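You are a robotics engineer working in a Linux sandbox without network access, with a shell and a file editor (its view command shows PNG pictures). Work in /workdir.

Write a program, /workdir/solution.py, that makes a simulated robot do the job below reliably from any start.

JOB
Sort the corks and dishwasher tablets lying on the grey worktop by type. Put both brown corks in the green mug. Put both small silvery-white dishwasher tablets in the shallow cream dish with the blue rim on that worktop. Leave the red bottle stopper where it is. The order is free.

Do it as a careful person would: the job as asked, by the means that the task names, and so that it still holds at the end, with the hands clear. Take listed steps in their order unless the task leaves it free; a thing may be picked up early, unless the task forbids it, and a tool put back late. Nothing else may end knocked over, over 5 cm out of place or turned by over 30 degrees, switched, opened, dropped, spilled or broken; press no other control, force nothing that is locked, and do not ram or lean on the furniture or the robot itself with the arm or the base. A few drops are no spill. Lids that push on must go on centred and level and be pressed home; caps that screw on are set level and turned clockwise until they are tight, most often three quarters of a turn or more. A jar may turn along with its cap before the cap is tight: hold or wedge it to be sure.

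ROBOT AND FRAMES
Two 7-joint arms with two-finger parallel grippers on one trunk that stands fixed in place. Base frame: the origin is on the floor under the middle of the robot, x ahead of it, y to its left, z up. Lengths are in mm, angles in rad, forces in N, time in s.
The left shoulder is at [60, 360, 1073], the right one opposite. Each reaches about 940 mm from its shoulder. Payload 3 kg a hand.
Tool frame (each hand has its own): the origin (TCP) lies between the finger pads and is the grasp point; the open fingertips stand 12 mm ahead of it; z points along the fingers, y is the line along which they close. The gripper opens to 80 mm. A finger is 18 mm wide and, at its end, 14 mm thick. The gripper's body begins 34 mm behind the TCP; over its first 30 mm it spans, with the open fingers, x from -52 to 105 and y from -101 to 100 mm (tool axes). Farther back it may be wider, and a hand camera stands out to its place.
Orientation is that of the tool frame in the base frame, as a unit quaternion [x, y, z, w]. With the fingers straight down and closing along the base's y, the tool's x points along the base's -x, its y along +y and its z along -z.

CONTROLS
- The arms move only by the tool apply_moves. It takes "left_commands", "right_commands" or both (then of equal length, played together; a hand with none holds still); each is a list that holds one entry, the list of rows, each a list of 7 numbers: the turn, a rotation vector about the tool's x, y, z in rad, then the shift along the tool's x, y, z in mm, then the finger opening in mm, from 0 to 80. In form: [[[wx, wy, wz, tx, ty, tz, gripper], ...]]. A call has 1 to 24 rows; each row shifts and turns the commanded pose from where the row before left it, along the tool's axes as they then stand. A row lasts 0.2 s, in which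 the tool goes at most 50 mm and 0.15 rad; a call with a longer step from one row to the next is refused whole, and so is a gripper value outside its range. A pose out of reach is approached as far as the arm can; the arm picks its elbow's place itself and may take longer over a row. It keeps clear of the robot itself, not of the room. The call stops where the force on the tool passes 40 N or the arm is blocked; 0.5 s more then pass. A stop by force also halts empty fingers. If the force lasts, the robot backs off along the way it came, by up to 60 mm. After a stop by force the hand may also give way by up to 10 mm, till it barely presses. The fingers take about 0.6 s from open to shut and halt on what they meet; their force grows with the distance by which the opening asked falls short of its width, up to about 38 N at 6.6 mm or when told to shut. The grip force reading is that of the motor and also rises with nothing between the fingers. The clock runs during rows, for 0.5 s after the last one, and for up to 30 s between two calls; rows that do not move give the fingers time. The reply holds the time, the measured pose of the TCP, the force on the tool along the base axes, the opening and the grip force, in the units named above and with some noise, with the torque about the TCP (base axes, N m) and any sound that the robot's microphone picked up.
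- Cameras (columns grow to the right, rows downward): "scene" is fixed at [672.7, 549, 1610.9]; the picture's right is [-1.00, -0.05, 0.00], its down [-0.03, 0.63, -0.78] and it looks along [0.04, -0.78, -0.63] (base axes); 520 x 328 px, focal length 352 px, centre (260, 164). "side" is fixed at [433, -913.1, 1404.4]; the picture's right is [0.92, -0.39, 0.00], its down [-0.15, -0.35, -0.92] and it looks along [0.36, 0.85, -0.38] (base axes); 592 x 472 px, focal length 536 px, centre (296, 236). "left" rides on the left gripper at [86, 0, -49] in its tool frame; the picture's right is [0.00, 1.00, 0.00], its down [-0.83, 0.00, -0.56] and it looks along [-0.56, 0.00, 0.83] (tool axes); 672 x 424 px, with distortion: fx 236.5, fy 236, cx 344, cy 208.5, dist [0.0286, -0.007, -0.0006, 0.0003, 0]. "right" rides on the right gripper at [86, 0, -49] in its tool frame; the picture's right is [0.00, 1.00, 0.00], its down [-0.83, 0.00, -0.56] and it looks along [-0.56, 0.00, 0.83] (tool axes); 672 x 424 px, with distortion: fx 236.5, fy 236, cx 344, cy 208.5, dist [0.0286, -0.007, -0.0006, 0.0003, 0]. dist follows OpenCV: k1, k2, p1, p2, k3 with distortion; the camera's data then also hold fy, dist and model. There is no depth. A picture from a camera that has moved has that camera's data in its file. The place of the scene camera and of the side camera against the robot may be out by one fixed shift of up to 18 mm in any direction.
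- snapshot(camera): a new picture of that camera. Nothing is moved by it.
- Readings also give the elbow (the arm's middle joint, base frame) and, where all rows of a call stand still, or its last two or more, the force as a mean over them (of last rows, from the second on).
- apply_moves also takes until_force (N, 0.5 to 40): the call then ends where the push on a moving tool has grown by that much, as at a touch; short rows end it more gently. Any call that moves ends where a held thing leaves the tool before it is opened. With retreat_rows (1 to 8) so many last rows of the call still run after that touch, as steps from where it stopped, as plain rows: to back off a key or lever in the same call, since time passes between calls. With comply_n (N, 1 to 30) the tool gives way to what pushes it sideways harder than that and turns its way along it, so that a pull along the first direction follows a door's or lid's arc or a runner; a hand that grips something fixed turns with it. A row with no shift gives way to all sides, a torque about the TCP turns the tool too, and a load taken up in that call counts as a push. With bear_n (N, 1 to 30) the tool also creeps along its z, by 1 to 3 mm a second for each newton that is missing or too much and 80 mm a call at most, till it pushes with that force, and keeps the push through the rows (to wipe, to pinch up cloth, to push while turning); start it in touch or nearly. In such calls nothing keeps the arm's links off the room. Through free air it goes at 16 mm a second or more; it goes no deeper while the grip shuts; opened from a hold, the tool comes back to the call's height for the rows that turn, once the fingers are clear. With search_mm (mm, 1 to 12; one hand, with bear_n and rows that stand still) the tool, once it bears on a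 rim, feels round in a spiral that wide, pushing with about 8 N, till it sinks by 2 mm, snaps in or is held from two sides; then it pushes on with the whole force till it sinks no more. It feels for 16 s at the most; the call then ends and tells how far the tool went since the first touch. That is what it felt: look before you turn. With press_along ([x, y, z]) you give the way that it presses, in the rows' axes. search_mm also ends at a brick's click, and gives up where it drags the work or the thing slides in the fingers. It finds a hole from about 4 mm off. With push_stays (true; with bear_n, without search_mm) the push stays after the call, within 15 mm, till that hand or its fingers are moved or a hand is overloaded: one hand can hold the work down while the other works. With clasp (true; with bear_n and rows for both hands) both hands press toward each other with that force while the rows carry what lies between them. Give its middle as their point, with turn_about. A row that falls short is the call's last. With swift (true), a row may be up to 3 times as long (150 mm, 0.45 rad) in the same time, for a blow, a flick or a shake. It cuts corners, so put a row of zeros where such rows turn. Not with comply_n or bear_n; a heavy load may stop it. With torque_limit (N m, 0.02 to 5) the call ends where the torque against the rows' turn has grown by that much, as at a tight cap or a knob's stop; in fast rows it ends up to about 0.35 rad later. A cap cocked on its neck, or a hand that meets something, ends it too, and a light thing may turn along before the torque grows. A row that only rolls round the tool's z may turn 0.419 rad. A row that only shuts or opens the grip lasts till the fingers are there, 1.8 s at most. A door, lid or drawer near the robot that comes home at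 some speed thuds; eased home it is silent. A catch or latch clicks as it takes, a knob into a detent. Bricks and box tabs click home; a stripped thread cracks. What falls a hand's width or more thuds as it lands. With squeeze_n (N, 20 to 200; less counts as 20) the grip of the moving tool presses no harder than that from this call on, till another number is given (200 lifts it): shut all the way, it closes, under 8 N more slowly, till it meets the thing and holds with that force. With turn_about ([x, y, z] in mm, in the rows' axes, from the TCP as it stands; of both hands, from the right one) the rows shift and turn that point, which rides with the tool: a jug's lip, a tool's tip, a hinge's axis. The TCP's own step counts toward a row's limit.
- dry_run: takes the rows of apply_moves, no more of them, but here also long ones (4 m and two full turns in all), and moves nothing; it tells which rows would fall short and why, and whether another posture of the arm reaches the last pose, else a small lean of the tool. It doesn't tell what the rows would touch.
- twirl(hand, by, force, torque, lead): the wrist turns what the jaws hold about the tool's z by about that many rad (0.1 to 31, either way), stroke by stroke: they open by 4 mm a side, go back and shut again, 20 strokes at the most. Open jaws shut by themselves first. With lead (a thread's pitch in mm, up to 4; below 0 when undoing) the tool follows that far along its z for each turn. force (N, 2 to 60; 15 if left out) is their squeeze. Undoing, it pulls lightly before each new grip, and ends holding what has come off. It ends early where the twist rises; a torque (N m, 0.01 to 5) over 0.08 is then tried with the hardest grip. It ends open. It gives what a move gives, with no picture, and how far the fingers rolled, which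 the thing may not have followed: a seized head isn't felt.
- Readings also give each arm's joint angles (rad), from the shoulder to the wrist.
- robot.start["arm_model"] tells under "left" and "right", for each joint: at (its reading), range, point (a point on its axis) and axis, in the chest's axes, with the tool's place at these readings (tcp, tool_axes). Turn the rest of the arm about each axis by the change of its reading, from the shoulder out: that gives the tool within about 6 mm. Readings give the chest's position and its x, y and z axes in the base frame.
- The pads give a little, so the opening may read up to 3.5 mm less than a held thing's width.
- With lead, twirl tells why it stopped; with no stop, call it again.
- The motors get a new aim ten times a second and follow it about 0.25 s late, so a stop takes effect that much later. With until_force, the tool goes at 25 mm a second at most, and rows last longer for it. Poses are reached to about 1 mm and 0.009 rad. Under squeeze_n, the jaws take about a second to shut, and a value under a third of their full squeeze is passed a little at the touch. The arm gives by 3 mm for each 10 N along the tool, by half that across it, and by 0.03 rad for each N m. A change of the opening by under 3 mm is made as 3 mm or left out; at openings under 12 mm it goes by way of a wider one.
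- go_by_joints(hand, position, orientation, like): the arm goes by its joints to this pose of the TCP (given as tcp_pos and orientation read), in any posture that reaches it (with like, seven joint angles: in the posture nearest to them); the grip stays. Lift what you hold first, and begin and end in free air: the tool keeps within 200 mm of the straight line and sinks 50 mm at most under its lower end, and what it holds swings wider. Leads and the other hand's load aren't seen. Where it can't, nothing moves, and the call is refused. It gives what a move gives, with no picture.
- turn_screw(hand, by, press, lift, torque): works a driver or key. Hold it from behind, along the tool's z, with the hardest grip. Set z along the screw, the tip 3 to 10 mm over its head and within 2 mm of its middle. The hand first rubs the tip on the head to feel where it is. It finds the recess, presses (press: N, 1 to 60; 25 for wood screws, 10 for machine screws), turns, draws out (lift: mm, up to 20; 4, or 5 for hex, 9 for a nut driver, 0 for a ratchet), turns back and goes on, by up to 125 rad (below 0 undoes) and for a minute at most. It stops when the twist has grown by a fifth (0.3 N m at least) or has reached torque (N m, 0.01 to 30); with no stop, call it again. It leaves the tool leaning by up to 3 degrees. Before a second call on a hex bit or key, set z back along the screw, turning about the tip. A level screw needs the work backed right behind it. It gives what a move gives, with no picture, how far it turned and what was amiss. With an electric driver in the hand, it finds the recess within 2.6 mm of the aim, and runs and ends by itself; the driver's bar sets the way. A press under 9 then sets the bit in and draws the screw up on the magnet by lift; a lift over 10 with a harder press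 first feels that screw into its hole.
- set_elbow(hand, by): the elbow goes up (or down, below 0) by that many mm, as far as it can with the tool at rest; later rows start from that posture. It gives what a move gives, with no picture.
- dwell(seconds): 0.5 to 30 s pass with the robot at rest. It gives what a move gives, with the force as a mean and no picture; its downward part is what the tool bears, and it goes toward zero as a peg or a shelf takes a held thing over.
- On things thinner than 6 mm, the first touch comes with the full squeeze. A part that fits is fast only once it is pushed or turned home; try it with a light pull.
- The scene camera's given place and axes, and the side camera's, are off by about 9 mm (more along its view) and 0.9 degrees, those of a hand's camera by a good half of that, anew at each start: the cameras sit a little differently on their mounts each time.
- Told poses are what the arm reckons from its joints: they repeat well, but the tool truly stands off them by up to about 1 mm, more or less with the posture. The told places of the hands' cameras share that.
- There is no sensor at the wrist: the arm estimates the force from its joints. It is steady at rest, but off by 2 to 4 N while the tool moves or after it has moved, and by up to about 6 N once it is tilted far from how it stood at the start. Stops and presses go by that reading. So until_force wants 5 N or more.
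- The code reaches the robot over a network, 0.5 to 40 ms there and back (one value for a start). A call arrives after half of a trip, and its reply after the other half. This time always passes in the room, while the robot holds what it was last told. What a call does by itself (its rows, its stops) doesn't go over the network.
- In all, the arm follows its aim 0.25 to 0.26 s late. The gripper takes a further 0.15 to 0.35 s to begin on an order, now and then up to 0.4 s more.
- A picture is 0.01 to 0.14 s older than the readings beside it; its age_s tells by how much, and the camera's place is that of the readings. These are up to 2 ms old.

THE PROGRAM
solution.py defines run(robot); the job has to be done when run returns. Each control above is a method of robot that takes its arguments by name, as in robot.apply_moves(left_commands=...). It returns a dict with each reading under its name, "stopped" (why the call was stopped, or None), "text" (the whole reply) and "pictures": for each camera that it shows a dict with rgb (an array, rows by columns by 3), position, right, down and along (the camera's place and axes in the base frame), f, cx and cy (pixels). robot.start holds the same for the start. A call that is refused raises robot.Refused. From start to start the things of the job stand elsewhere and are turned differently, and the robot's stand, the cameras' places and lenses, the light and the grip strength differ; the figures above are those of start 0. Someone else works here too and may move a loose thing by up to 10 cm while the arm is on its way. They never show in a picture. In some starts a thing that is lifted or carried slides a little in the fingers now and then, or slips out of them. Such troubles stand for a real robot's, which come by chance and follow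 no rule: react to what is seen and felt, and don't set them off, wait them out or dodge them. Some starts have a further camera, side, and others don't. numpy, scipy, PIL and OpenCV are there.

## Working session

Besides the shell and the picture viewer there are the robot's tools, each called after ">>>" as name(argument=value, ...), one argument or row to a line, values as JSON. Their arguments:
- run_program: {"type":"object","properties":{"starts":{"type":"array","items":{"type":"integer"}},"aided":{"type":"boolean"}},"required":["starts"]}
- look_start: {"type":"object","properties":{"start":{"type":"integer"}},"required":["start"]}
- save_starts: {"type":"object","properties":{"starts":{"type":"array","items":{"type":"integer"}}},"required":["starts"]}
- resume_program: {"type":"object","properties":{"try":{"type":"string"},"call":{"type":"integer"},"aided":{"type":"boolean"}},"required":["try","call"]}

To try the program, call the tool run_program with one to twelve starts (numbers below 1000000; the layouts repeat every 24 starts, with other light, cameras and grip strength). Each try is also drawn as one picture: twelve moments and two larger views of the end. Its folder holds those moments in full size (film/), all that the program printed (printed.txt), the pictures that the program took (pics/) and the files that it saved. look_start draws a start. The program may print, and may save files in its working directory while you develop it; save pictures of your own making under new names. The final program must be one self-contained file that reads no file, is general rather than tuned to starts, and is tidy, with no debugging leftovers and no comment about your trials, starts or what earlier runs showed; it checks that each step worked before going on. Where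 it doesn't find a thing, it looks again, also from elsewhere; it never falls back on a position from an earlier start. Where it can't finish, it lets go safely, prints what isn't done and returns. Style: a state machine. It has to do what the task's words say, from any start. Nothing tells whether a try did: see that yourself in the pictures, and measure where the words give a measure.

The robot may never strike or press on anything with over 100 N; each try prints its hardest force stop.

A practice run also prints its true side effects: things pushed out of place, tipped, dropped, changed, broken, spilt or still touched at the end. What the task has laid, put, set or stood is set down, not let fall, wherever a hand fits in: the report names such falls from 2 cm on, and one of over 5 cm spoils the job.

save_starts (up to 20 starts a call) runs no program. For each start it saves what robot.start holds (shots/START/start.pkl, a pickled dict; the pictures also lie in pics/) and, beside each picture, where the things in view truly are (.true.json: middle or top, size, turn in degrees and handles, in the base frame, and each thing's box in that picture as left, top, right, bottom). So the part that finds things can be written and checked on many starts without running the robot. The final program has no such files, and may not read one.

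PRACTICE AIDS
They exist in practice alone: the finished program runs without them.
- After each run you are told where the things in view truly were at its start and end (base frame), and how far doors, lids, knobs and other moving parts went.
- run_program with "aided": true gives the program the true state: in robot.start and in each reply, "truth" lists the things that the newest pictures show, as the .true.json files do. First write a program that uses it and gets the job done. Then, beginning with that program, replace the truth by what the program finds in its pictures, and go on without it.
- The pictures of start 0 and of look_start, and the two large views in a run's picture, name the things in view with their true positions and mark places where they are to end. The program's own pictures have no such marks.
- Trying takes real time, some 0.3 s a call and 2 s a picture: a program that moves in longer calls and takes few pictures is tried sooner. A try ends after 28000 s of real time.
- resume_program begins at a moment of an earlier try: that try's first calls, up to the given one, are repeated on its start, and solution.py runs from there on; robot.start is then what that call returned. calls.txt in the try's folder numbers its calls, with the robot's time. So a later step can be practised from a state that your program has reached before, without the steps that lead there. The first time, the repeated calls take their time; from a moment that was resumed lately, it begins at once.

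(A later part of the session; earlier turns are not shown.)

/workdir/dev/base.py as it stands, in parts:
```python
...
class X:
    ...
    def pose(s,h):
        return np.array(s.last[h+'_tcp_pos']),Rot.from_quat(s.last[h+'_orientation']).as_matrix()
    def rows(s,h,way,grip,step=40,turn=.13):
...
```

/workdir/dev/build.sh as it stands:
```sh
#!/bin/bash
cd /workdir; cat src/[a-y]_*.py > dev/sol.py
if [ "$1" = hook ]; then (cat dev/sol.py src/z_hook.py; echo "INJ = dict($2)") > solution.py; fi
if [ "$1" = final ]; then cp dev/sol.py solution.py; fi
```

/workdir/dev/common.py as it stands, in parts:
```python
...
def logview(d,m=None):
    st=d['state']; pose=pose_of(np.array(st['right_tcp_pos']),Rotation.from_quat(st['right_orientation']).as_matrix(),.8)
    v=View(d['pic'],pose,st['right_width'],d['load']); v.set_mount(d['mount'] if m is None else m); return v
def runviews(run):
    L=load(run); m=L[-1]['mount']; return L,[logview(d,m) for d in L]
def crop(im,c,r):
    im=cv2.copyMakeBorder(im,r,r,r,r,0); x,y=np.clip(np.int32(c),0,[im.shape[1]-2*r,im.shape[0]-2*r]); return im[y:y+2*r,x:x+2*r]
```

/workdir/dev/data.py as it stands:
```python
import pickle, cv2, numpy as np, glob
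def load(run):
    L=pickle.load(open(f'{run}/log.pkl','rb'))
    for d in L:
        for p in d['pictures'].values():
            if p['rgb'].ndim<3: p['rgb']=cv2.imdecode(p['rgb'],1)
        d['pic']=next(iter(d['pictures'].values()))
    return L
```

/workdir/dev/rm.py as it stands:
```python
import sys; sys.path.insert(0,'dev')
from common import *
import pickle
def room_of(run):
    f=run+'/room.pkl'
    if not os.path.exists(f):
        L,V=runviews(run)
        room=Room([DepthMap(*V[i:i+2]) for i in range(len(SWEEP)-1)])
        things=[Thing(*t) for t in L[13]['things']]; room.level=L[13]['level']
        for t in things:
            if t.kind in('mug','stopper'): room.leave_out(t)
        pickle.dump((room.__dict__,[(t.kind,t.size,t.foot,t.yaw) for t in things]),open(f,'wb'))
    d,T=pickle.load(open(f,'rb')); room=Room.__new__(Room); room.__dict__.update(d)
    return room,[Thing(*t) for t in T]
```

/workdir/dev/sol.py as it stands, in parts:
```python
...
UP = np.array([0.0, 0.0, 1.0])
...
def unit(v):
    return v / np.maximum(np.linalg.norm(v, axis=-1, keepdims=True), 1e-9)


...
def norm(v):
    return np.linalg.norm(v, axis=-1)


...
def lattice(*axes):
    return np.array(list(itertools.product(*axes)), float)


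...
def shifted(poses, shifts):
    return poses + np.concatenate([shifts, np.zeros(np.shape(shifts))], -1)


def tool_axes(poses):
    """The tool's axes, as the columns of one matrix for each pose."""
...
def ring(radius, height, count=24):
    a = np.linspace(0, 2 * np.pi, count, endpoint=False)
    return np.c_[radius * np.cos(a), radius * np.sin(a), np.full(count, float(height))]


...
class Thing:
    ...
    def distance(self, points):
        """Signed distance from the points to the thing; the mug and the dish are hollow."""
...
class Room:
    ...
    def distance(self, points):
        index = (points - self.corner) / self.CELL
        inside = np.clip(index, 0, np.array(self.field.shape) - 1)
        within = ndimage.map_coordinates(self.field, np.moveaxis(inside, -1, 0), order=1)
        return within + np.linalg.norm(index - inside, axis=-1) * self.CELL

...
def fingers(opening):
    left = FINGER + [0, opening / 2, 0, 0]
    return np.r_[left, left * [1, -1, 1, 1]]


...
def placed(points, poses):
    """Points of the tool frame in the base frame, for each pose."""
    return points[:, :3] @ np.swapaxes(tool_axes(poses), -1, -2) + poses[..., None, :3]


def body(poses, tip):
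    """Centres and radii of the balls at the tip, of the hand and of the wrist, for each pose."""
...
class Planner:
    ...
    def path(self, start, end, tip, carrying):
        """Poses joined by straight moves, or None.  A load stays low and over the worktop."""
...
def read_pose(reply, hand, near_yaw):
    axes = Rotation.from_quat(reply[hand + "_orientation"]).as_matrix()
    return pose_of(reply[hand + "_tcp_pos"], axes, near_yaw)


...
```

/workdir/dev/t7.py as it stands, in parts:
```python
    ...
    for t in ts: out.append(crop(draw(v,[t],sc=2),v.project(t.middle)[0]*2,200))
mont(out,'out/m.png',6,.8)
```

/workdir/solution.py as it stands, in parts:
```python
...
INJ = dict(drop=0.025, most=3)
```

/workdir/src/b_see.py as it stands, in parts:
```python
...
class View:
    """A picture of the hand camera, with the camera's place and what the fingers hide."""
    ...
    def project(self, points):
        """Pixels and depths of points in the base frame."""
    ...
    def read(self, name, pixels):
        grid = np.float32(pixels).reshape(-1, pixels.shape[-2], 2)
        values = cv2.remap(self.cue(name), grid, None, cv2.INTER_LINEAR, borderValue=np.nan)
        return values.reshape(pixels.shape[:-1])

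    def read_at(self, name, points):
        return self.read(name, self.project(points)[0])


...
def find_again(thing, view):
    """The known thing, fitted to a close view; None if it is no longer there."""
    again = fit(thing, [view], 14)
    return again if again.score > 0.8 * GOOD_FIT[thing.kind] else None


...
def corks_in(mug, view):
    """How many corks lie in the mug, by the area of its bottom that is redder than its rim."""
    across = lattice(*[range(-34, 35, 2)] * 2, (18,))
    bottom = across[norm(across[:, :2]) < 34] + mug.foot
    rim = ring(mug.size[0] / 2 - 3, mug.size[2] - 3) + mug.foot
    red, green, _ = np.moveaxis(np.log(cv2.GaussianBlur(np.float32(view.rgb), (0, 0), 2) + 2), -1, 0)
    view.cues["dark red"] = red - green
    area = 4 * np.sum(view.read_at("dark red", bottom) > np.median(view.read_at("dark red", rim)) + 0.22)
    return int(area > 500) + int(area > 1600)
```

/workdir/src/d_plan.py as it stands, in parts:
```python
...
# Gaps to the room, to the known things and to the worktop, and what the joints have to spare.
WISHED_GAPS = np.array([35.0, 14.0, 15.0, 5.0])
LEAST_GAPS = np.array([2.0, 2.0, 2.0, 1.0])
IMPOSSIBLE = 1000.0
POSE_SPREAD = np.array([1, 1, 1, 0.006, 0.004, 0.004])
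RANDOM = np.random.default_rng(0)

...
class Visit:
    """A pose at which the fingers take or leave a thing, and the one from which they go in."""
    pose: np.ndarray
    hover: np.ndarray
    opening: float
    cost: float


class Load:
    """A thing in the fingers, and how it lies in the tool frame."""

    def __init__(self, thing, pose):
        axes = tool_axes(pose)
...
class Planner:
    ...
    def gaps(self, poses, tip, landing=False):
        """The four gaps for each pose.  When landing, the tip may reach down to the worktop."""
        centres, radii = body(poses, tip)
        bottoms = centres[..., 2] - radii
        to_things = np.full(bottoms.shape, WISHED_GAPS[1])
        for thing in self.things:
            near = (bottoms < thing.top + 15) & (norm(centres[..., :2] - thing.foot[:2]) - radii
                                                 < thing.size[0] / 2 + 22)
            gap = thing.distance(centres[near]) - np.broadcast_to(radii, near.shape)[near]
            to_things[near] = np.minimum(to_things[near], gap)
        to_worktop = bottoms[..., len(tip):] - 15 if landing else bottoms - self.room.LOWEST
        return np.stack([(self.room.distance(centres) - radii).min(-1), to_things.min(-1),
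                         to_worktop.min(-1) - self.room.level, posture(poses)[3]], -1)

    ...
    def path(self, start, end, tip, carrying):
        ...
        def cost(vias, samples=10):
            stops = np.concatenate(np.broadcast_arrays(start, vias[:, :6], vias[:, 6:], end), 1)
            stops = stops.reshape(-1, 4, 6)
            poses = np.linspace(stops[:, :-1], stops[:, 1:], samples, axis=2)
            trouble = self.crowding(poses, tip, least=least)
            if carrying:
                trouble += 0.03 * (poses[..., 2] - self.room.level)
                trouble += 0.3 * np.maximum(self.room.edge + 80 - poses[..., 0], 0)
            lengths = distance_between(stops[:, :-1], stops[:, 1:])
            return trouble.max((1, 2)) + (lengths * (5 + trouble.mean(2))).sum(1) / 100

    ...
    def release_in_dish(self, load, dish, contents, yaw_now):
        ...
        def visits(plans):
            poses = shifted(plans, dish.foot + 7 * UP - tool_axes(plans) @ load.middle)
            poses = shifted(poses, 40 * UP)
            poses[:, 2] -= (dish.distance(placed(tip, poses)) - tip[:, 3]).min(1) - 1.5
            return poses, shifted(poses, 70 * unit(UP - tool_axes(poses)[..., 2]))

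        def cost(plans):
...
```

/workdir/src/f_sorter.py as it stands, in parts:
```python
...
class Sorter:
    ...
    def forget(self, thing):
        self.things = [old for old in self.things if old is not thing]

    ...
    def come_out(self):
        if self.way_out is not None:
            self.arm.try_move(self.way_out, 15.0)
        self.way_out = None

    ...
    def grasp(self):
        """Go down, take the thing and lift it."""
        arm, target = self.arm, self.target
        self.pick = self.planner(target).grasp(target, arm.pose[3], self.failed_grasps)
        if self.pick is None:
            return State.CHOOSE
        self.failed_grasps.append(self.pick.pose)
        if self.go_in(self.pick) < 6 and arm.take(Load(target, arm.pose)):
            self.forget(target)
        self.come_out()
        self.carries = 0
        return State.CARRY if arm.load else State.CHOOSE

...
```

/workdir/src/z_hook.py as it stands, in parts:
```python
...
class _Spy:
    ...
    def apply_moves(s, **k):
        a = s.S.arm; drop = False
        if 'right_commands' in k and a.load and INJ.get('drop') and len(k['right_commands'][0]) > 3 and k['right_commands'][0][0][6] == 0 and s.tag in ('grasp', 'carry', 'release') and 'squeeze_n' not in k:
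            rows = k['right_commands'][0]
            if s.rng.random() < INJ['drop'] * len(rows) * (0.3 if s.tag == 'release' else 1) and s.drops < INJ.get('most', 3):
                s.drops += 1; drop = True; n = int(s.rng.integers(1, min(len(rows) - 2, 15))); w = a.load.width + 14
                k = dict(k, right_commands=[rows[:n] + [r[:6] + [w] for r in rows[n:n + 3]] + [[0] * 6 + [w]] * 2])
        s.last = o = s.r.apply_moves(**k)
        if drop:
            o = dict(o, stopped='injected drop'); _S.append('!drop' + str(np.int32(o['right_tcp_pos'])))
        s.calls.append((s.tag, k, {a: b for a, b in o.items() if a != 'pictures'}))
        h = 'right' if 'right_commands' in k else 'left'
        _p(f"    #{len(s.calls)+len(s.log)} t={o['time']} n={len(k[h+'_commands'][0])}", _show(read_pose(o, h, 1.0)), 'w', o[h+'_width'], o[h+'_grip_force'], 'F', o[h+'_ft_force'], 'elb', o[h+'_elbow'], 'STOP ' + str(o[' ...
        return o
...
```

>>> run_program(
  starts=[101,102,103,104],
  aided=true,
)

```text
start 101: the program ran to its end; ended at 222 s after 112 calls; force stops 0; side effects: none; picture: runs/011_start101/film.png
truly, at the start (base frame, mm): cork middle [638.0, -150.0, 902.0], turned -90.0 degrees; mug middle [956.0, -373.0, 942.0], turned -70.0 degrees; cork middle [728.0, -330.0, 902.0], turned -90.0 degrees; dishwasher detergent tablet middle [739.0, -111.0, 897.0], turned 151.0 degrees; dishwasher tablet dish middle [664.0, 70.0, 902.0], turned 128.0 degrees; dishwasher detergent tablet middle [656.0, -245.0, 897.0], turned 82.0 degrees; bottle stopper middle [925.0, -250.0, 909.0], turned -90.0 degrees; tea towel middle [796.0, -507.0, 1126.0], its own corners [[759.0, -553.0, 891.0], [701.0, -553.0, 951.0], [793.0, -503.0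, 1495.0], [761.0, -441.0, 1111.0]], 8% lying open
truly, at the end (base frame, mm): cork middle [961.0, -351.0, 912.0], turned -115.0 degrees; mug middle [956.0, -373.0, 942.0], turned -70.0 degrees; cork middle [949.0, -372.0, 920.0], turned -71.0 degrees; dishwasher detergent tablet middle [664.0, 56.0, 901.0], turned -96.0 degrees; dishwasher tablet dish middle [664.0, 70.0, 902.0], turned 128.0 degrees; dishwasher detergent tablet middle [666.0, 91.0, 901.0], turned 85.0 degrees; bottle stopper middle [925.0, -250.0, 909.0], turned -90.0 degrees; tea towel middle [796.0, -507.0, 1126.0], its own corners [[759.0, -553.0, 891.0], [701.0, -553.0, 951.0], [793.0, -503.0, 1495.0], [761.0, -441.0, 1111.0]], 8% lying open; kitchen roll middle [850.0, -165.0, 1002.0], turned -90.0 degrees
truly, parts that move: lamp button slides from 0 (shut) to 4 (open) mm: -0 at the start, -0 to -0 on the way, -0 at the end; cutlery drawer slides from 0 (shut) to 359 (open) mm: 0 at the start, 0 to 0 on the way, 0 at the end; utensil drawer slides from 0 (shut) to 359 (open) mm: 0 at the start, 0 to 0 on the way, 0 at the end; oven temperature dial turns from 0 (shut) to 260 (open) degrees: 0 at the start, 0 to 0 on the way, 0 at the end
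The tablet slipped out of the fingers.
The tablet slipped out of the fingers.
SUR ch ap gr ca re ch ch ap gr !drop[ 655 -244  955] REC ch ap gr ca !drop[659 -80 982] REC ch ap gr ca re ch ch ap gr ca re ch ch ap gr ca re ch ch re ch re

start 102: the program ran to its end; ended at 304 s after 142 calls; force stops 0; side effects: none; picture: runs/011_start102/film.png
truly, at the start (base frame, mm): cork middle [638.0, -200.0, 902.0], turned -90.0 degrees; mug middle [956.0, -423.0, 942.0], turned -70.0 degrees; cork middle [728.0, -380.0, 902.0], turned -90.0 degrees; dishwasher detergent tablet middle [802.0, -95.0, 897.0], turned -78.0 degrees; dishwasher tablet dish middle [701.0, 7.0, 902.0], turned 83.0 degrees; dishwasher detergent tablet middle [778.0, -229.0, 897.0], turned -56.0 degrees; bottle stopper middle [925.0, -300.0, 909.0], turned -90.0 degrees; tea towel middle [796.0, -557.0, 1126.0], its own corners [[759.0, -603.0, 891.0], [701.0, -603.0, 951.0], [793.0, -553.0, 1495.0], [761.0, -491.0, 1111.0]], 8% lying open; kitchen roll middle [850.0, -215.0, 1002.0], turned -90.0 degrees
truly, at the end (base frame, mm): cork middle [956.0, -405.0, 935.0], turned -106.0 degrees; mug middle [956.0, -423.0, 942.0], turned -70.0 degrees; cork middle [961.0, -407.0, 912.0], turned -105.0 degrees; dishwasher detergent tablet middle [722.0, 6.0, 901.0], turned -94.0 degrees; dishwasher tablet dish middle [701.0, 7.0, 902.0], turned 83.0 degrees; dishwasher detergent tablet middle [687.0, 10.0, 901.0], turned -7.0 degrees; bottle stopper middle [925.0, -300.0, 909.0], turned -90.0 degrees; kitchen roll middle [850.0, -215.0, 1002.0], turned -90.0 degrees; tea towel middle [796.0, -557.0, 1126.0], its own corners [[759.0, -603.0, 891.0], [701.0, -603.0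, 951.0], [793.0, -553.0, 1495.0], [761.0, -491.0, 1111.0]], 8% lying open
truly, parts that move: lamp button slides from 0 (shut) to 4 (open) mm: -0 at the start, -0 to -0 on the way, -0 at the end; cutlery drawer slides from 0 (shut) to 359 (open) mm: 0 at the start, 0 to 0 on the way, 0 at the end; utensil drawer slides from 0 (shut) to 359 (open) mm: 0 at the start, 0 to 0 on the way, 0 at the end; oven temperature dial turns from 0 (shut) to 260 (open) degrees: 0 at the start, 0 to 0 on the way, 0 at the end
The cork slipped out of the fingers.
The cork slipped out of the fingers.
The cork slipped out of the fingers.
SUR ch ap gr !drop[ 611 -199  979] REC ch ap gr ca re ch ch ap gr !drop[ 617 -199  980] REC ch ap gr ca !drop[ 895 -383 1031] REC ch ch ap gr ca re ch ch ap gr ca re ch ch ap gr ca re ch ch re ch re

start 103: the program ran to its end; ended at 274 s after 135 calls; force stops 0; side effects: none; picture: runs/011_start103/film.png
truly, at the start (base frame, mm): cork middle [638.0, -200.0, 902.0], turned -90.0 degrees; mug middle [956.0, -423.0, 942.0], turned -70.0 degrees; cork middle [728.0, -380.0, 902.0], turned -90.0 degrees; dishwasher detergent tablet middle [666.0, -148.0, 897.0], turned 113.0 degrees; dishwasher tablet dish middle [695.0, 3.0, 902.0], turned -145.0 degrees; dishwasher detergent tablet middle [763.0, -333.0, 897.0], turned 81.0 degrees; bottle stopper middle [934.0, -298.0, 909.0], turned 37.0 degrees; tea towel middle [796.0, -557.0, 1126.0], its own corners [[759.0, -603.0, 891.0], [701.0, -603.0, 951.0], [793.0, -553.0, 1495.0], [761.0, -491.0, 1111.0]], 8% lying open
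truly, at the end (base frame, mm): cork middle [961.0, -402.0, 912.0], turned -113.0 degrees; mug middle [956.0, -423.0, 942.0], turned -70.0 degrees; cork middle [950.0, -422.0, 920.0], turned -66.0 degrees; dishwasher detergent tablet middle [710.0, -8.0, 901.0], turned -35.0 degrees; dishwasher tablet dish middle [695.0, 3.0, 902.0], turned -145.0 degrees; dishwasher detergent tablet middle [678.0, 11.0, 901.0], turned 157.0 degrees; bottle stopper middle [934.0, -298.0, 909.0], turned 37.0 degrees; kitchen roll middle [850.0, -215.0, 1002.0], turned -90.0 degrees; tea towel middle [796.0, -557.0, 1126.0], its own corners [[759.0, -603.0, 891.0], [701.0, -603.0, 951.0], [793.0, -553.0, 1495.0], [761.0, -491.0, 1111.0]], 8% lying open
truly, parts that move: lamp button slides from 0 (shut) to 4 (open) mm: -0 at the start, -0 to -0 on the way, -0 at the end; cutlery drawer slides from 0 (shut) to 359 (open) mm: 0 at the start, 0 to 0 on the way, 0 at the end; utensil drawer slides from 0 (shut) to 359 (open) mm: 0 at the start, 0 to 0 on the way, 0 at the end; oven temperature dial turns from 0 (shut) to 260 (open) degrees: 0 at the start, 0 to 0 on the way, 0 at the end
The tablet slipped out of the fingers.
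The tablet slipped out of the fingers.
The tablet slipped out of the fingers.
SUR ch ap gr !drop[ 666 -150  980] REC ch ap gr ca !drop[ 676 -103  952] REC ch ap gr ca re ch ch ap gr ca !drop[674 -34 983] REC ch ch ap gr ca re ch ch ap gr ca re ch ch ap gr ca re ch ch re ch re

start 104: the program ran to its end; ended at 185 s after 94 calls; force stops 0; side effects: dishwasher tablet was dropped, not set down; dishwasher detergent tablet was let fall 7 cm into its place; picture: runs/011_start104/film.png
truly, at the start (base frame, mm): cork middle [638.0, -200.0, 902.0], turned -90.0 degrees; mug middle [956.0, -423.0, 942.0], turned -70.0 degrees; cork middle [728.0, -380.0, 902.0], turned -90.0 degrees; dishwasher detergent tablet middle [657.0, -97.0, 897.0], turned 110.0 degrees; dishwasher tablet dish middle [685.0, 33.0, 902.0], turned -44.0 degrees; dishwasher detergent tablet middle [691.0, -254.0, 897.0], turned 96.0 degrees; bottle stopper middle [934.0, -297.0, 909.0], turned 61.0 degrees; tea towel middle [796.0, -557.0, 1126.0], its own corners [[759.0, -603.0, 891.0], [701.0, -603.0, 951.0], [793.0, -553.0, 1495.0], [761.0, -491.0, 1111.0]], 8% lying open
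truly, at the end (base frame, mm): cork middle [958.0, -391.0, 912.0], turned -121.0 degrees; mug middle [956.0, -423.0, 942.0], turned -70.0 degrees; cork middle [948.0, -421.0, 914.0], turned -82.0 degrees; dishwasher detergent tablet middle [675.0, 49.0, 901.0], turned 118.0 degrees; dishwasher tablet dish middle [685.0, 33.0, 902.0], turned -44.0 degrees; dishwasher detergent tablet middle [666.0, 20.0, 905.0], turned -59.0 degrees; bottle stopper middle [934.0, -297.0, 909.0], turned 61.0 degrees; kitchen roll middle [850.0, -215.0, 1002.0], turned -90.0 degrees; tea towel middle [796.0, -557.0, 1126.0], its own corners [[759.0, -603.0, 891.0], [701.0, -603.0, 951.0], [793.0, -553.0, 1495.0], [761.0, -491.0, 1111.0]], 8% lying open
truly, parts that move: lamp button slides from 0 (shut) to 4 (open) mm: -0 at the start, -0 to -0 on the way, -0 at the end; cutlery drawer slides from 0 (shut) to 359 (open) mm: 0 at the start, 0 to 0 on the way, 0 at the end; utensil drawer slides from 0 (shut) to 359 (open) mm: 0 at the start, 0 to 0 on the way, 0 at the end; oven temperature dial turns from 0 (shut) to 260 (open) degrees: 0 at the start, 0 to 0 on the way, 0 at the end
The tablet slipped out of the fingers.
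SUR ch ap gr ca re ch ch ap gr ca re ch ch ap gr ca re ch ch ap gr ca !drop[683  32 982] REC ch ch re ch re
```

```bash
cd /workdir && python - <<'E'
def sub(f, a, b):
    s=open(f).read(); assert s.count(a)==1, (f, a, s.count(a)); open(f,'w').write(s.replace(a,b))
sub('src/d_plan.py','''IMPOSSIBLE = 1000.0
''','''IMPOSSIBLE = 1000.0
LIFT = 40.0     # a load is carried low, so that it cannot fall far
''')
sub('src/d_plan.py','''WISHED_GAPS = np.array([35.0, 14.0, 15.0, 5.0])''','''WISHED_GAPS = np.array([35.0, 14.0, 10.0, 5.0])''')
sub('src/d_plan.py','''    opening: float
    cost: float
''','''    opening: float
    cost: float

    def raised(self, height):
        """The pose on the way between the two that is so much higher than the lower one."""
        way = self.hover - self.pose
        return self.pose + way * min(height / way[2], 1)
''')
sub('src/d_plan.py','bottoms[..., len(tip):] - 15 if landing','bottoms[..., len(tip):] - 20 if landing')
sub('src/d_plan.py','trouble += 0.03 * (poses','trouble += 0.1 * (poses')
sub('src/d_plan.py','''            return poses, shifted(poses, 70 * unit(UP - tool_axes(poses)[..., 2]))
''','''            way = UP - tool_axes(poses)[..., 2]
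            rise = dish.foot[2] + LIFT + 2 - placed(load.corners, poses)[..., 2:].min(1)
            return poses, shifted(poses, rise * way / way[:, 2:])
''')
sub('src/f_sorter.py','''            self.forget(target)
        self.come_out()
''','''            self.forget(target)
            self.way_out = self.pick.raised(LIFT + 2)
        self.come_out()
''')
sub('src/z_hook.py',"""            if s.rng.random() < INJ['drop'] * len(rows) * (0.3 if s.tag == 'release' else 1) and s.drops < INJ.get('most', 3):
                s.drops += 1; drop = True; n = int(s.rng.integers(1, min(len(rows) - 2, 15))); w = a.load.width + 14
                k = dict(k, right_commands=[rows[:n] + [r[:6] + [w] for r in rows[n:n + 3]] + [[0] * 6 + [w]] * 2])
""","""            if s.rng.random() < INJ['drop'] * len(rows) * (0.3 if s.tag == 'release' else 1) and s.drops < INJ.get('most', 3):
                s.drops += 1; drop = True; n = int(s.rng.integers(1, min(len(rows) - 2, 15))); w = a.load.width + 14
                k = dict(k, right_commands=[rows[:n] + [r[:6] + [w] for r in rows[n:n + 3]] + [[0] * 6 + [w]] * 2])
        if 'right_commands' in k and a.load and s.tag == 'release' and s.rng.random() < INJ.get('hover', 0) and not getattr(a.load, 'tested', 0):
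            drop = True; k = dict(right_commands=[[[0] * 6 + [a.load.width + 14]] * 4])
        if a.load and s.tag == 'release': a.load.tested = 1
""")
E
bash dev/build.sh hook "hover=0.5, shift=0.6, goal=0.6"; python -c "import solution"
```

```text
(no output)
```

>>> run_program(
  starts=[105,106,107,108],
  aided=true,
)

```text
start 105: the program ran to its end; ended at 321 s after 186 calls; force stops 0; side effects: dishwasher detergent tablet was let fall 4 cm into its place; picture: runs/012_start105/film.png
truly, at the start (base frame, mm): cork middle [688.0, -150.0, 902.0], turned -90.0 degrees; mug middle [1006.0, -373.0, 942.0], turned -70.0 degrees; cork middle [778.0, -330.0, 902.0], turned -90.0 degrees; dishwasher detergent tablet middle [796.0, -52.0, 897.0], turned -8.0 degrees; dishwasher tablet dish middle [750.0, 80.0, 902.0], turned -43.0 degrees; dishwasher detergent tablet middle [814.0, -274.0, 897.0], turned 43.0 degrees; bottle stopper middle [975.0, -250.0, 909.0], turned -90.0 degrees; tea towel middle [846.0, -507.0, 1126.0], its own corners [[809.0, -553.0, 891.0], [751.0, -553.0, 951.0], [843.0, -503.0, 1495.0], [811.0, -441.0, 1111.0]], 8% lying open
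truly, at the end (base frame, mm): cork middle [1010.0, -353.0, 912.0], turned -140.0 degrees; mug middle [1006.0, -373.0, 942.0], turned -70.0 degrees; cork middle [990.0, -366.0, 912.0], turned -139.0 degrees; dishwasher detergent tablet middle [764.0, 90.0, 901.0], turned 50.0 degrees; dishwasher tablet dish middle [750.0, 80.0, 902.0], turned -43.0 degrees; dishwasher detergent tablet middle [734.0, 68.0, 901.0], turned 40.0 degrees; bottle stopper middle [975.0, -250.0, 909.0], turned -90.0 degrees; tea towel middle [846.0, -507.0, 1126.0], its own corners [[809.0, -553.0, 891.0], [752.0, -554.0, 951.0], [843.0, -503.0, 1495.0], [810.0, -439.0, 1111.0]], 8% lying open; kitchen roll middle [900.0, -165.0, 1002.0], turned -90.0 degrees
truly, parts that move: lamp button slides from 0 (shut) to 4 (open) mm: -0 at the start, -0 to -0 on the way, -0 at the end; utensil drawer slides from 0 (shut) to 359 (open) mm: 0 at the start, 0 to 0 on the way, 0 at the end; cutlery drawer slides from 0 (shut) to 359 (open) mm: 0 at the start, 0 to 0 on the way, 0 at the end; oven temperature dial turns from 0 (shut) to 260 (open) degrees: 0 at the start, 0 to 0 on the way, 0 at the end
The cork slipped out of the fingers.
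The tablet slipped out of the fingers.
The cork slipped out of the fingers.
Not done: 1 cork(s) not seen in the mug.
SUR ch ap gr !mug[ 13 -52] ca ca SEA ca re !drop[ 984 -349 1030] REC ch ch ap gr ca re ch ch ap gr ca re !drop[760  90 950] REC ch ch ap gr ca re !drop[ 983 -349 1033] REC ch ch SEA ch SUR ch SEA ch re ch re

start 106: the program ran to its end; ended at 367 s after 203 calls; force stops 0; side effects: dishwasher detergent tablet was let fall 3 cm into its place; picture: runs/012_start106/film.png
truly, at the start (base frame, mm): cork middle [638.0, -150.0, 902.0], turned -90.0 degrees; mug middle [956.0, -373.0, 942.0], turned -70.0 degrees; cork middle [728.0, -330.0, 902.0], turned -90.0 degrees; dishwasher detergent tablet middle [783.0, -108.0, 897.0], turned 54.0 degrees; dishwasher tablet dish middle [741.0, 36.0, 902.0], turned 7.0 degrees; dishwasher detergent tablet middle [805.0, -285.0, 897.0], turned 91.0 degrees; bottle stopper middle [930.0, -231.0, 909.0], turned 81.0 degrees; tea towel middle [796.0, -507.0, 1126.0], its own corners [[759.0, -553.0, 891.0], [701.0, -553.0, 951.0], [793.0, -503.0, 1495.0], [761.0, -441.0, 1111.0]], 8% lying open
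truly, at the end (base frame, mm): cork middle [960.0, -358.0, 912.0], turned -104.0 degrees; mug middle [956.0, -373.0, 942.0], turned -70.0 degrees; cork middle [962.0, -357.0, 935.0], turned -104.0 degrees; dishwasher detergent tablet middle [716.0, 47.0, 907.0], turned 65.0 degrees; dishwasher tablet dish middle [741.0, 36.0, 902.0], turned 7.0 degrees; dishwasher detergent tablet middle [755.0, 38.0, 901.0], turned 28.0 degrees; bottle stopper middle [930.0, -231.0, 909.0], turned 81.0 degrees; tea towel middle [796.0, -507.0, 1126.0], its own corners [[759.0, -553.0, 891.0], [701.0, -553.0, 951.0], [793.0, -503.0, 1495.0], [761.0, -441.0, 1111.0]], 8% lying open; kitchen roll middle [850.0, -165.0, 1002.0], turned -90.0 degrees
truly, parts that move: lamp button slides from 0 (shut) to 4 (open) mm: -0 at the start, -0 to -0 on the way, -0 at the end; cutlery drawer slides from 0 (shut) to 359 (open) mm: 0 at the start, 0 to 0 on the way, 0 at the end; utensil drawer slides from 0 (shut) to 359 (open) mm: 0 at the start, 0 to 0 on the way, 0 at the end; oven temperature dial turns from 0 (shut) to 260 (open) degrees: 0 at the start, 0 to 0 on the way, 0 at the end
The tablet slipped out of the fingers.
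The cork slipped out of the fingers.
Not done: 1 cork(s) not seen in the mug.
SUR ch !cork[31 30] ap ch ap gr !mug[33  8] ca ca SEA ca re ch ch ap gr !dish[28 13] ca ca re !drop[752  44 949] REC ch ch !cork[ 83 -23] ap ch ap gr ca re !drop[ 935 -352 1035] REC ch ch ap gr ca re ch ch SEA ch SUR ch SEA ch re ch re

start 107: the program ran to its end; ended at 215 s after 114 calls; force stops 0; side effects: none; picture: runs/012_start107/film.png
truly, at the start (base frame, mm): cork middle [638.0, -200.0, 902.0], turned -90.0 degrees; mug middle [956.0, -423.0, 942.0], turned -70.0 degrees; cork middle [728.0, -380.0, 902.0], turned -90.0 degrees; dishwasher detergent tablet middle [746.0, -75.0, 897.0], turned -164.0 degrees; dishwasher tablet dish middle [730.0, 20.0, 902.0], turned -90.0 degrees; dishwasher detergent tablet middle [753.0, -309.0, 897.0], turned 157.0 degrees; bottle stopper middle [925.0, -300.0, 909.0], turned -90.0 degrees; battery table lamp middle [909.0, 25.0, 1036.0], turned -90.0 degrees; lamp button middle [865.0, 25.0, 908.0], slid to -0.0 (shut 0.0, open 4.0); tea towel middle [796.0, -557.0, 1126.0], its own corners [[759.0, -603.0, 891.0], [701.0, -603.0, 951.0], [793.0, -553.0, 1495.0], [761.0, -491.0, 1111.0]], 8% lying open
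truly, at the end (base frame, mm): cork middle [954.0, -416.0, 912.0], turned -106.0 degrees; mug middle [956.0, -423.0, 942.0], turned -70.0 degrees; cork middle [954.0, -390.0, 912.0], turned 75.0 degrees; dishwasher detergent tablet middle [746.0, 27.0, 901.0], turned 124.0 degrees; dishwasher tablet dish middle [730.0, 20.0, 902.0], turned -90.0 degrees; dishwasher detergent tablet middle [716.0, 5.0, 901.0], turned 136.0 degrees; bottle stopper middle [925.0, -300.0, 909.0], turned -90.0 degrees; kitchen roll middle [850.0, -215.0, 1002.0], turned -90.0 degrees; tea towel middle [796.0, -557.0, 1126.0], its own corners [[759.0, -603.0, 891.0], [701.0, -603.0, 951.0], [793.0, -553.0, 1495.0], [761.0, -491.0, 1111.0]], 8% lying open
truly, parts that move: lamp button slides from 0 (shut) to 4 (open) mm: -0 at the start, -0 to -0 on the way, -0 at the end; cutlery drawer slides from 0 (shut) to 359 (open) mm: 0 at the start, 0 to 0 on the way, 0 at the end; utensil drawer slides from 0 (shut) to 359 (open) mm: 0 at the start, 0 to 0 on the way, 0 at the end; oven temperature dial turns from 0 (shut) to 260 (open) degrees: 0 at the start, 0 to 0 on the way, 0 at the end
The cork slipped out of the fingers.
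SUR ch ap gr !mug[41 11] ca ca SEA ca re !drop[ 936 -403 1033] REC ch ch ap gr ca re ch ch ap gr ca re ch ch ap gr !dish[54 15] ca ca re ch ch re ch re

start 108: the program ran to its end; ended at 210 s after 108 calls; force stops 0; side effects: none; picture: runs/012_start108/film.png
truly, at the start (base frame, mm): cork middle [638.0, -150.0, 902.0], turned -90.0 degrees; mug middle [956.0, -373.0, 942.0], turned -70.0 degrees; cork middle [728.0, -330.0, 902.0], turned -90.0 degrees; dishwasher detergent tablet middle [784.0, 26.0, 897.0], turned 87.0 degrees; dishwasher tablet dish middle [673.0, 59.0, 902.0], turned 12.0 degrees; dishwasher detergent tablet middle [723.0, -185.0, 897.0], turned 48.0 degrees; bottle stopper middle [925.0, -250.0, 909.0], turned -90.0 degrees; tea towel middle [796.0, -507.0, 1126.0], its own corners [[759.0, -553.0, 891.0], [701.0, -553.0, 951.0], [793.0, -503.0, 1495.0], [761.0, -441.0, 1111.0]], 8% lying open; battery table lamp middle [909.0, 75.0, 1036.0], turned -90.0 degrees; lamp button middle [865.0, 75.0, 908.0], slid to -0.0 (shut 0.0, open 4.0); kitchen roll middle [850.0, -165.0, 1002.0], turned -90.0 degrees
truly, at the end (base frame, mm): cork middle [956.0, -364.0, 912.0], turned -107.0 degrees; mug middle [956.0, -373.0, 942.0], turned -70.0 degrees; cork middle [955.0, -339.0, 912.0], turned -108.0 degrees; dishwasher detergent tablet middle [701.0, 57.0, 904.0], turned 71.0 degrees; dishwasher tablet dish middle [673.0, 59.0, 902.0], turned 12.0 degrees; dishwasher detergent tablet middle [661.0, 43.0, 901.0], turned 53.0 degrees; bottle stopper middle [925.0, -250.0, 909.0], turned -90.0 degrees; tea towel middle [796.0, -507.0, 1126.0], its own corners [[759.0, -553.0, 891.0], [701.0, -553.0, 951.0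], [793.0, -503.0, 1495.0], [761.0, -441.0, 1111.0]], 8% lying open; kitchen roll middle [850.0, -165.0, 1002.0], turned -90.0 degrees
truly, parts that move: lamp button slides from 0 (shut) to 4 (open) mm: -0 at the start, -0 to -0 on the way, -0 at the end; cutlery drawer slides from 0 (shut) to 359 (open) mm: 0 at the start, 0 to 0 on the way, 0 at the end; utensil drawer slides from 0 (shut) to 359 (open) mm: 0 at the start, 0 to 0 on the way, 0 at the end
The cork slipped out of the fingers.
The tablet slipped out of the fingers.
SUR ch !cork[ 24 -78] ap ch ap gr ca re !drop[ 933 -353 1033] REC ch ch !tablet[16 77] ap ch ap gr ca re ch ch ap gr !mug[-8 31] ca ca re ch ch !tablet[-31   0] ap ch ap gr ca re !drop[685  59 952] REC ch ch re ch re
```

```bash
cd /workdir && cat > dev/mugs.py <<'E'
import sys; sys.path.insert(0,'dev')
from common import *
ims=[]
for run in sys.argv[1:]:
    L,V=runviews(run)
    for i,(d,v) in enumerate(zip(L,V)):
        if d['tag']!='check': continue
        mug=[Thing(*t) for t in d['things'] if t[0]=='mug'][0]
        if norm(v.pose[:2]-mug.foot[:2])>150: continue
        m=find_again(mug,v)
        if not m: print(run,i,'no mug'); continue
        n=corks_in(m,v)
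        across = lattice(*[range(-34, 35, 2)] * 2, (18,)); bottom = across[norm(across[:, :2]) < 34] + m.foot
        rim = ring(m.size[0] / 2 - 3, m.size[2] - 3) + m.foot
        area=4 * np.sum(v.read_at("dark red", bottom) > np.median(v.read_at("dark red", rim)) + 0.22)
        c=v.project((m.foot+[0,0,30])[None])[0][0]
        im=crop(v.rgb[...,::-1].copy(),c,55); im=np.uint8(255*(im/255.)**0.55); im=cv2.resize(im,(200,200),interpolation=cv2.INTER_CUBIC)
        cv2.putText(im,f"{run.split('start')[1]}/{i} n{n} {area}",(2,14),0,.45,(255,255,255),1); ims.append(im)
while len(ims)%6: ims.append(0*ims[0])
cv2.imwrite('out/m.png',np.vstack([np.hstack(ims[i:i+6]) for i in range(0,len(ims),6)]))
E
python dev/mugs.py runs/012_* runs/011_start102 runs/009_start3[125] runs/009_start41 runs/010_start24015 runs/010_start240020
```

```text
(no output)
```

View /workdir/out/m.png

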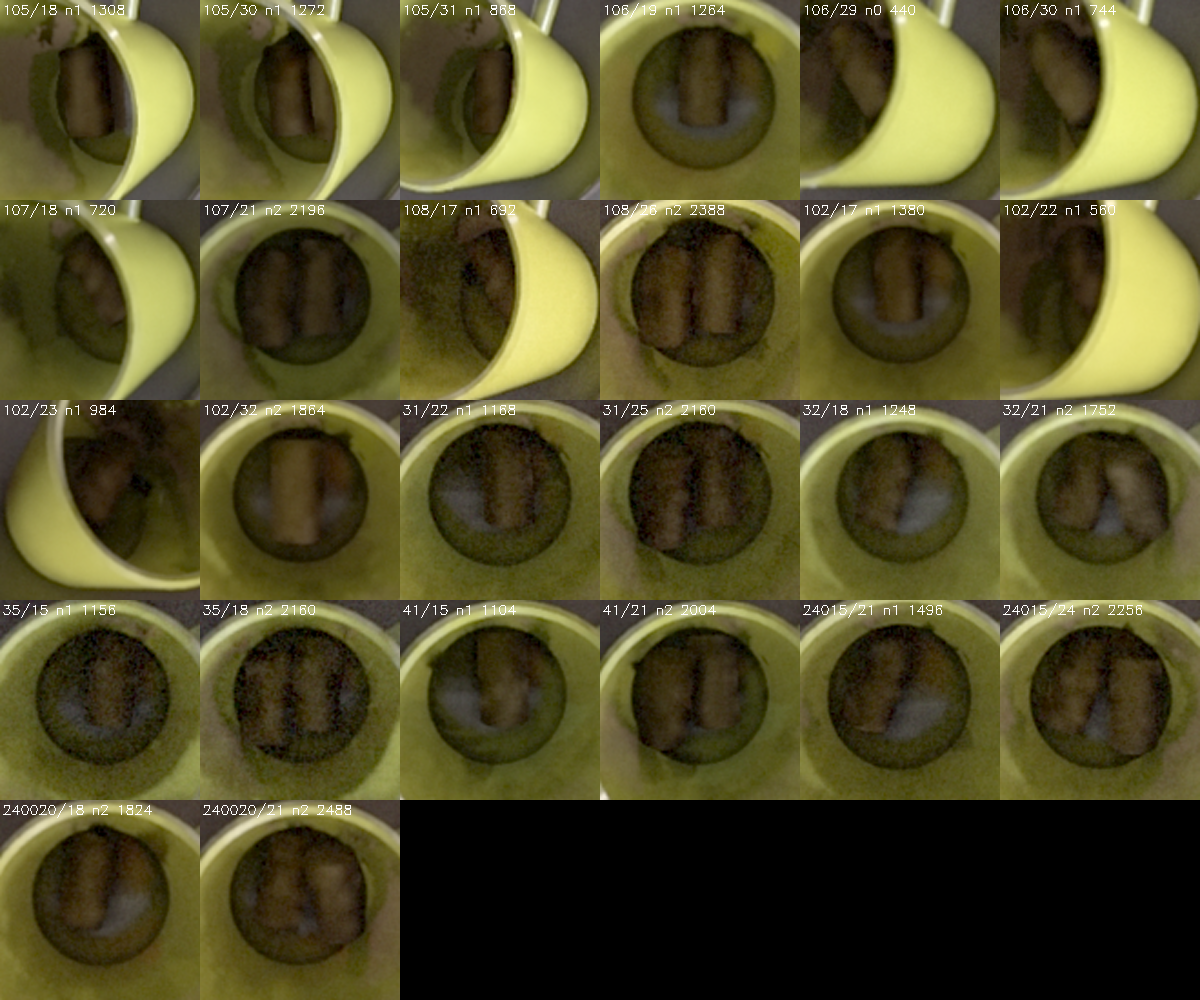

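```bash
cd /workdir && cat > dev/mugs2.py <<'E'
import sys; sys.path.insert(0,'dev')
from common import *
out=[]
for run in sys.argv[1:]:
    L=load(run); k=0; first=True
    for i,d in enumerate(L):
        if d['tag'] not in('check','carry'): continue
        v=logview(d); mug=[Thing(*t) for t in d['things'] if t[0]=='mug'][0]
        if norm(v.pose[:2]-mug.foot[:2])>150: continue
        m=find_again(mug,v)
        if d['tag']=='check': k+=1
        elif k: continue
        out.append((run,min(k,2),v.rgb,{a:b for a,b in v.__dict__.items() if a not in('rgb','cues')},m.foot))
pickle.dump(out,open('out/mugviews.pkl','wb'))
E
python dev/mugs2.py runs/008_* runs/009_* runs/010_* runs/011_start10[134]; cat > dev/mugs3.py <<'E'
import sys; sys.path.insert(0,'dev')
from common import *
D=pickle.load(open('out/mugviews.pkl','rb')); R={}
for run,k,rgb,dd,foot in D:
    v=View.__new__(View); v.__dict__.update(dd); v.rgb=rgb; v.cues={}
    red, green, _ = np.moveaxis(np.log(cv2.GaussianBlur(np.float32(rgb), (0, 0), 2) + 2), -1, 0)
    v.cues['d']=red-green
    across = lattice(*[range(-40, 41, 2)] * 2, (18,)); rim = ring(38, 92) + foot
    for rad_ in (30,34):
        b=v.read_at('d',across[norm(across[:, :2]) < rad_] + foot)-np.median(v.read_at('d',rim))
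        for th in (.18,.22,.26,.3,.34,.38): R.setdefault((rad_,th),[]).append((k,4*np.sum(b>th),run))
        for f in (.5,.6,.7):
            th=max(f*np.percentile(b,92),.2); R.setdefault((rad_,'rel',f),[]).append((k,4*np.sum(b>th),run))
for key,v in R.items():
    s=[]
    for k in (0,1,2):
        a=np.sort([x[1] for x in v if x[0]==k]); s.append(f"{a[0]:4d} {a[1]:4d} ..{a[-2]:4d} {a[-1]:4d}")
    g=[b[1]-a[1] for a in v for b in v if a[2]==b[2] and a[0]==1 and b[0]==2]
    print(key,' | '.join(s),'growth',min(g))
E
python dev/mugs3.py
```

```text
(30, 0.18)  840 1112 ..2364 2456 | 1096 1136 ..1696 2032 | 1700 1708 ..2288 2456 growth 316
(30, 0.22)  740  968 ..2212 2352 |  892 1068 ..1492 1664 | 1584 1596 ..2172 2268 growth 336
(30, 0.26)  168  188 ..1172 1428 |  676  736 ..1304 1396 | 1076 1120 ..2000 2072 growth 76
(30, 0.3)    0    0 .. 232  284 |  340  384 ..1120 1136 |  436  604 ..1640 1772 growth -180
(30, 0.34)    0    0 .. 128  220 |  160  172 .. 824  832 |  172  204 ..1280 1328 growth -344
(30, 0.38)    0    0 ..  96  120 |   40   44 .. 516  520 |   28   60 .. 652  808 growth -384
(30, 'rel', 0.5)  788 1052 ..2300 2420 |  988 1116 ..1596 1676 | 1640 1656 ..2224 2320 growth 364
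(30, 'rel', 0.6)  788 1052 ..2300 2420 |  988 1088 ..1376 1392 | 1556 1556 ..2108 2132 growth 344
(30, 'rel', 0.7)  764  788 ..2300 2404 |  872  900 ..1168 1196 |  888 1320 ..1864 1876 growth -108
(34, 0.18) 1064 1436 ..2740 2896 | 1136 1188 ..2024 2324 | 1756 1872 ..2692 2760 growth 240
(34, 0.22)  948 1264 ..2552 2724 |  908 1104 ..1720 1824 | 1624 1692 ..2328 2488 growth 264
(34, 0.26)  248  284 ..1428 1544 |  692  740 ..1428 1492 | 1140 1160 ..2052 2204 growth 64
(34, 0.3)    0    0 .. 284  308 |  344  384 ..1160 1192 |  496  604 ..1700 1872 growth -232
(34, 0.34)    0    0 .. 216  240 |  160  176 .. 840  852 |  196  216 ..1340 1360 growth -384
(34, 0.38)    0    0 .. 120  172 |   40   44 .. 544  548 |   28   76 .. 656  824 growth -416
(34, 'rel', 0.5) 1004 1372 ..2668 2844 | 1020 1156 ..1864 1896 | 1680 1788 ..2516 2576 growth 284
(34, 'rel', 0.6) 1004 1372 ..2668 2844 | 1020 1140 ..1560 1588 | 1644 1680 ..2300 2328 growth 396
(34, 'rel', 0.7) 1004 1372 ..2668 2820 |  908 1004 ..1276 1332 | 1028 1432 ..1972 2016 growth -92
```

```bash
cd /workdir && cat > dev/gaps.py <<'E'
import sys; sys.path.insert(0,'dev')
from rm import *
for run in sys.argv[1:]:
    room,things=room_of(run); C=pickle.load(open(run+'/calls.pkl','rb')); prev=None; res=[]
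    for i,(tag,k,o) in enumerate(C):
        if 'right_commands' not in k: continue
        p=read_pose(o,'right',1.0 if prev is None else prev[3])
        if prev is not None:
            P=np.linspace(prev,p,12); c,r=body(P,fingers(o['right_width'])); g=room.distance(c)-r; j=np.unravel_index(g.argmin(),g.shape)
            res.append((g.min().round(),i,tag,j[1]-len(r),c[j].round(),np.r_[P[j[0]][:3],np.degrees(P[j[0]][3:])].round(),o['right_elbow']))
        prev=p
    print(run)
    for x in sorted(res,key=lambda x:x[0])[:int(os.environ.get('N',6))]: print('  ',*x)
E
N=10 python dev/gaps.py runs/012_start105
```

```text
runs/012_start105
   3.0 20 carry -28 [ 909. -447. 1066.] [ 995. -400. 1027.  144.   56.   -5.] [384.0, -379.8, 1109.0]
   3.0 21 search -28 [ 909. -447. 1066.] [ 995. -400. 1027.  144.   56.   -5.] [378.0, -354.9, 1145.0]
   19.0 26 carry -47 [ 942. -252. 1103.] [ 984. -349. 1031.  147.   51.   -8.] [379.1, -351.9, 1142.1]
   19.0 27 release -47 [ 942. -252. 1103.] [ 984. -349. 1031.  147.   51.   -8.] [379.1, -351.9, 1142.1]
   19.0 28 release -47 [ 942. -252. 1103.] [ 984. -349. 1031.  147.   51.   -8.] [379.1, -351.9, 1142.1]
   19.0 29 recover -47 [ 942. -252. 1103.] [ 984. -349. 1031.  147.   51.   -8.] [379.9, -353.0, 1139.0]
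   19.0 64 release -47 [ 941. -252. 1105.] [ 983. -349. 1033.  148.   49.   -9.] [379.0, -349.0, 1144.1]
   19.0 65 release -47 [ 941. -252. 1105.] [ 983. -349. 1033.  148.   49.   -9.] [379.0, -349.0, 1144.1]
   19.0 66 recover -47 [ 941. -252. 1105.] [ 983. -349. 1033.  148.   49.   -9.] [370.0, -339.8, 1172.9]
   20.0 30 recover -47 [ 942. -253. 1101.] [ 985. -349. 1030.  148.   51.   -8.] [363.9, -340.9, 1190.0]
```

```bash
cd /workdir && cat > dev/mugs4.py <<'E'
import sys; sys.path.insert(0,'dev')
from common import *
D=pickle.load(open('out/mugviews.pkl','rb')); ims=[]
runs=sorted({d[0] for d in D})[1::3]
for run in runs:
  row=[[],[]]
  for kk in (0,1,2):
    _,k,rgb,dd,foot=[d for d in D if d[0]==run and d[1]==kk][-1]
    v=View.__new__(View); v.__dict__.update(dd); v.rgb=rgb; v.cues={}
    g=np.arange(-44,44,.88); P=np.stack(np.broadcast_arrays(g[:,None],g,18.),-1)+foot
    px=np.float32(v.project(P)[0]); sm=cv2.GaussianBlur(np.float32(rgb),(0,0),1.5); im=cv2.remap(sm,px,None,cv2.INTER_LINEAR)
    rim=np.median(cv2.remap(sm,np.float32(v.project(ring(38,92)+foot)[0])[None],None,cv2.INTER_LINEAR)[0],0)
    row[0].append(np.uint8(np.clip(im[...,::-1]*4,0,255)))
    f=(im[...,0]/rim[0]-im[...,1]/rim[1])
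    row[1].append(cv2.applyColorMap(np.uint8(np.clip(f/.16,0,1)*255),cv2.COLORMAP_JET))
    if kk==1: print(run,rim.round(),im[40:60,40:60].mean((0,1)).round())
  ims.append(np.hstack(row[0]+row[1]))
if len(ims)%2: ims.append(0*ims[0])
cv2.imwrite('out/m.png',np.vstack([np.hstack(ims[i:i+2]) for i in range(0,len(ims),2)]))
E
python dev/mugs4.py
```

```text
runs/008_start10 [74. 71. 27.] [16. 10.  3.]
runs/008_start6 [68. 67. 27.] [15. 10.  3.]
runs/009_start31 [78. 74. 28.] [19. 13.  3.]
runs/009_start37 [72. 69. 34.] [16. 11.  4.]
runs/010_start12014 [60. 59. 23.] [13.  8.  3.]
runs/010_start2404 [62. 63. 25.] [12.  9.  3.]
runs/010_start48016 [85. 79. 31.] [22. 17.  9.]
runs/010_start96018 [86. 84. 32.] [17. 14.  7.]
runs/011_start104 [87. 84. 28.] [16. 13.  8.]
```

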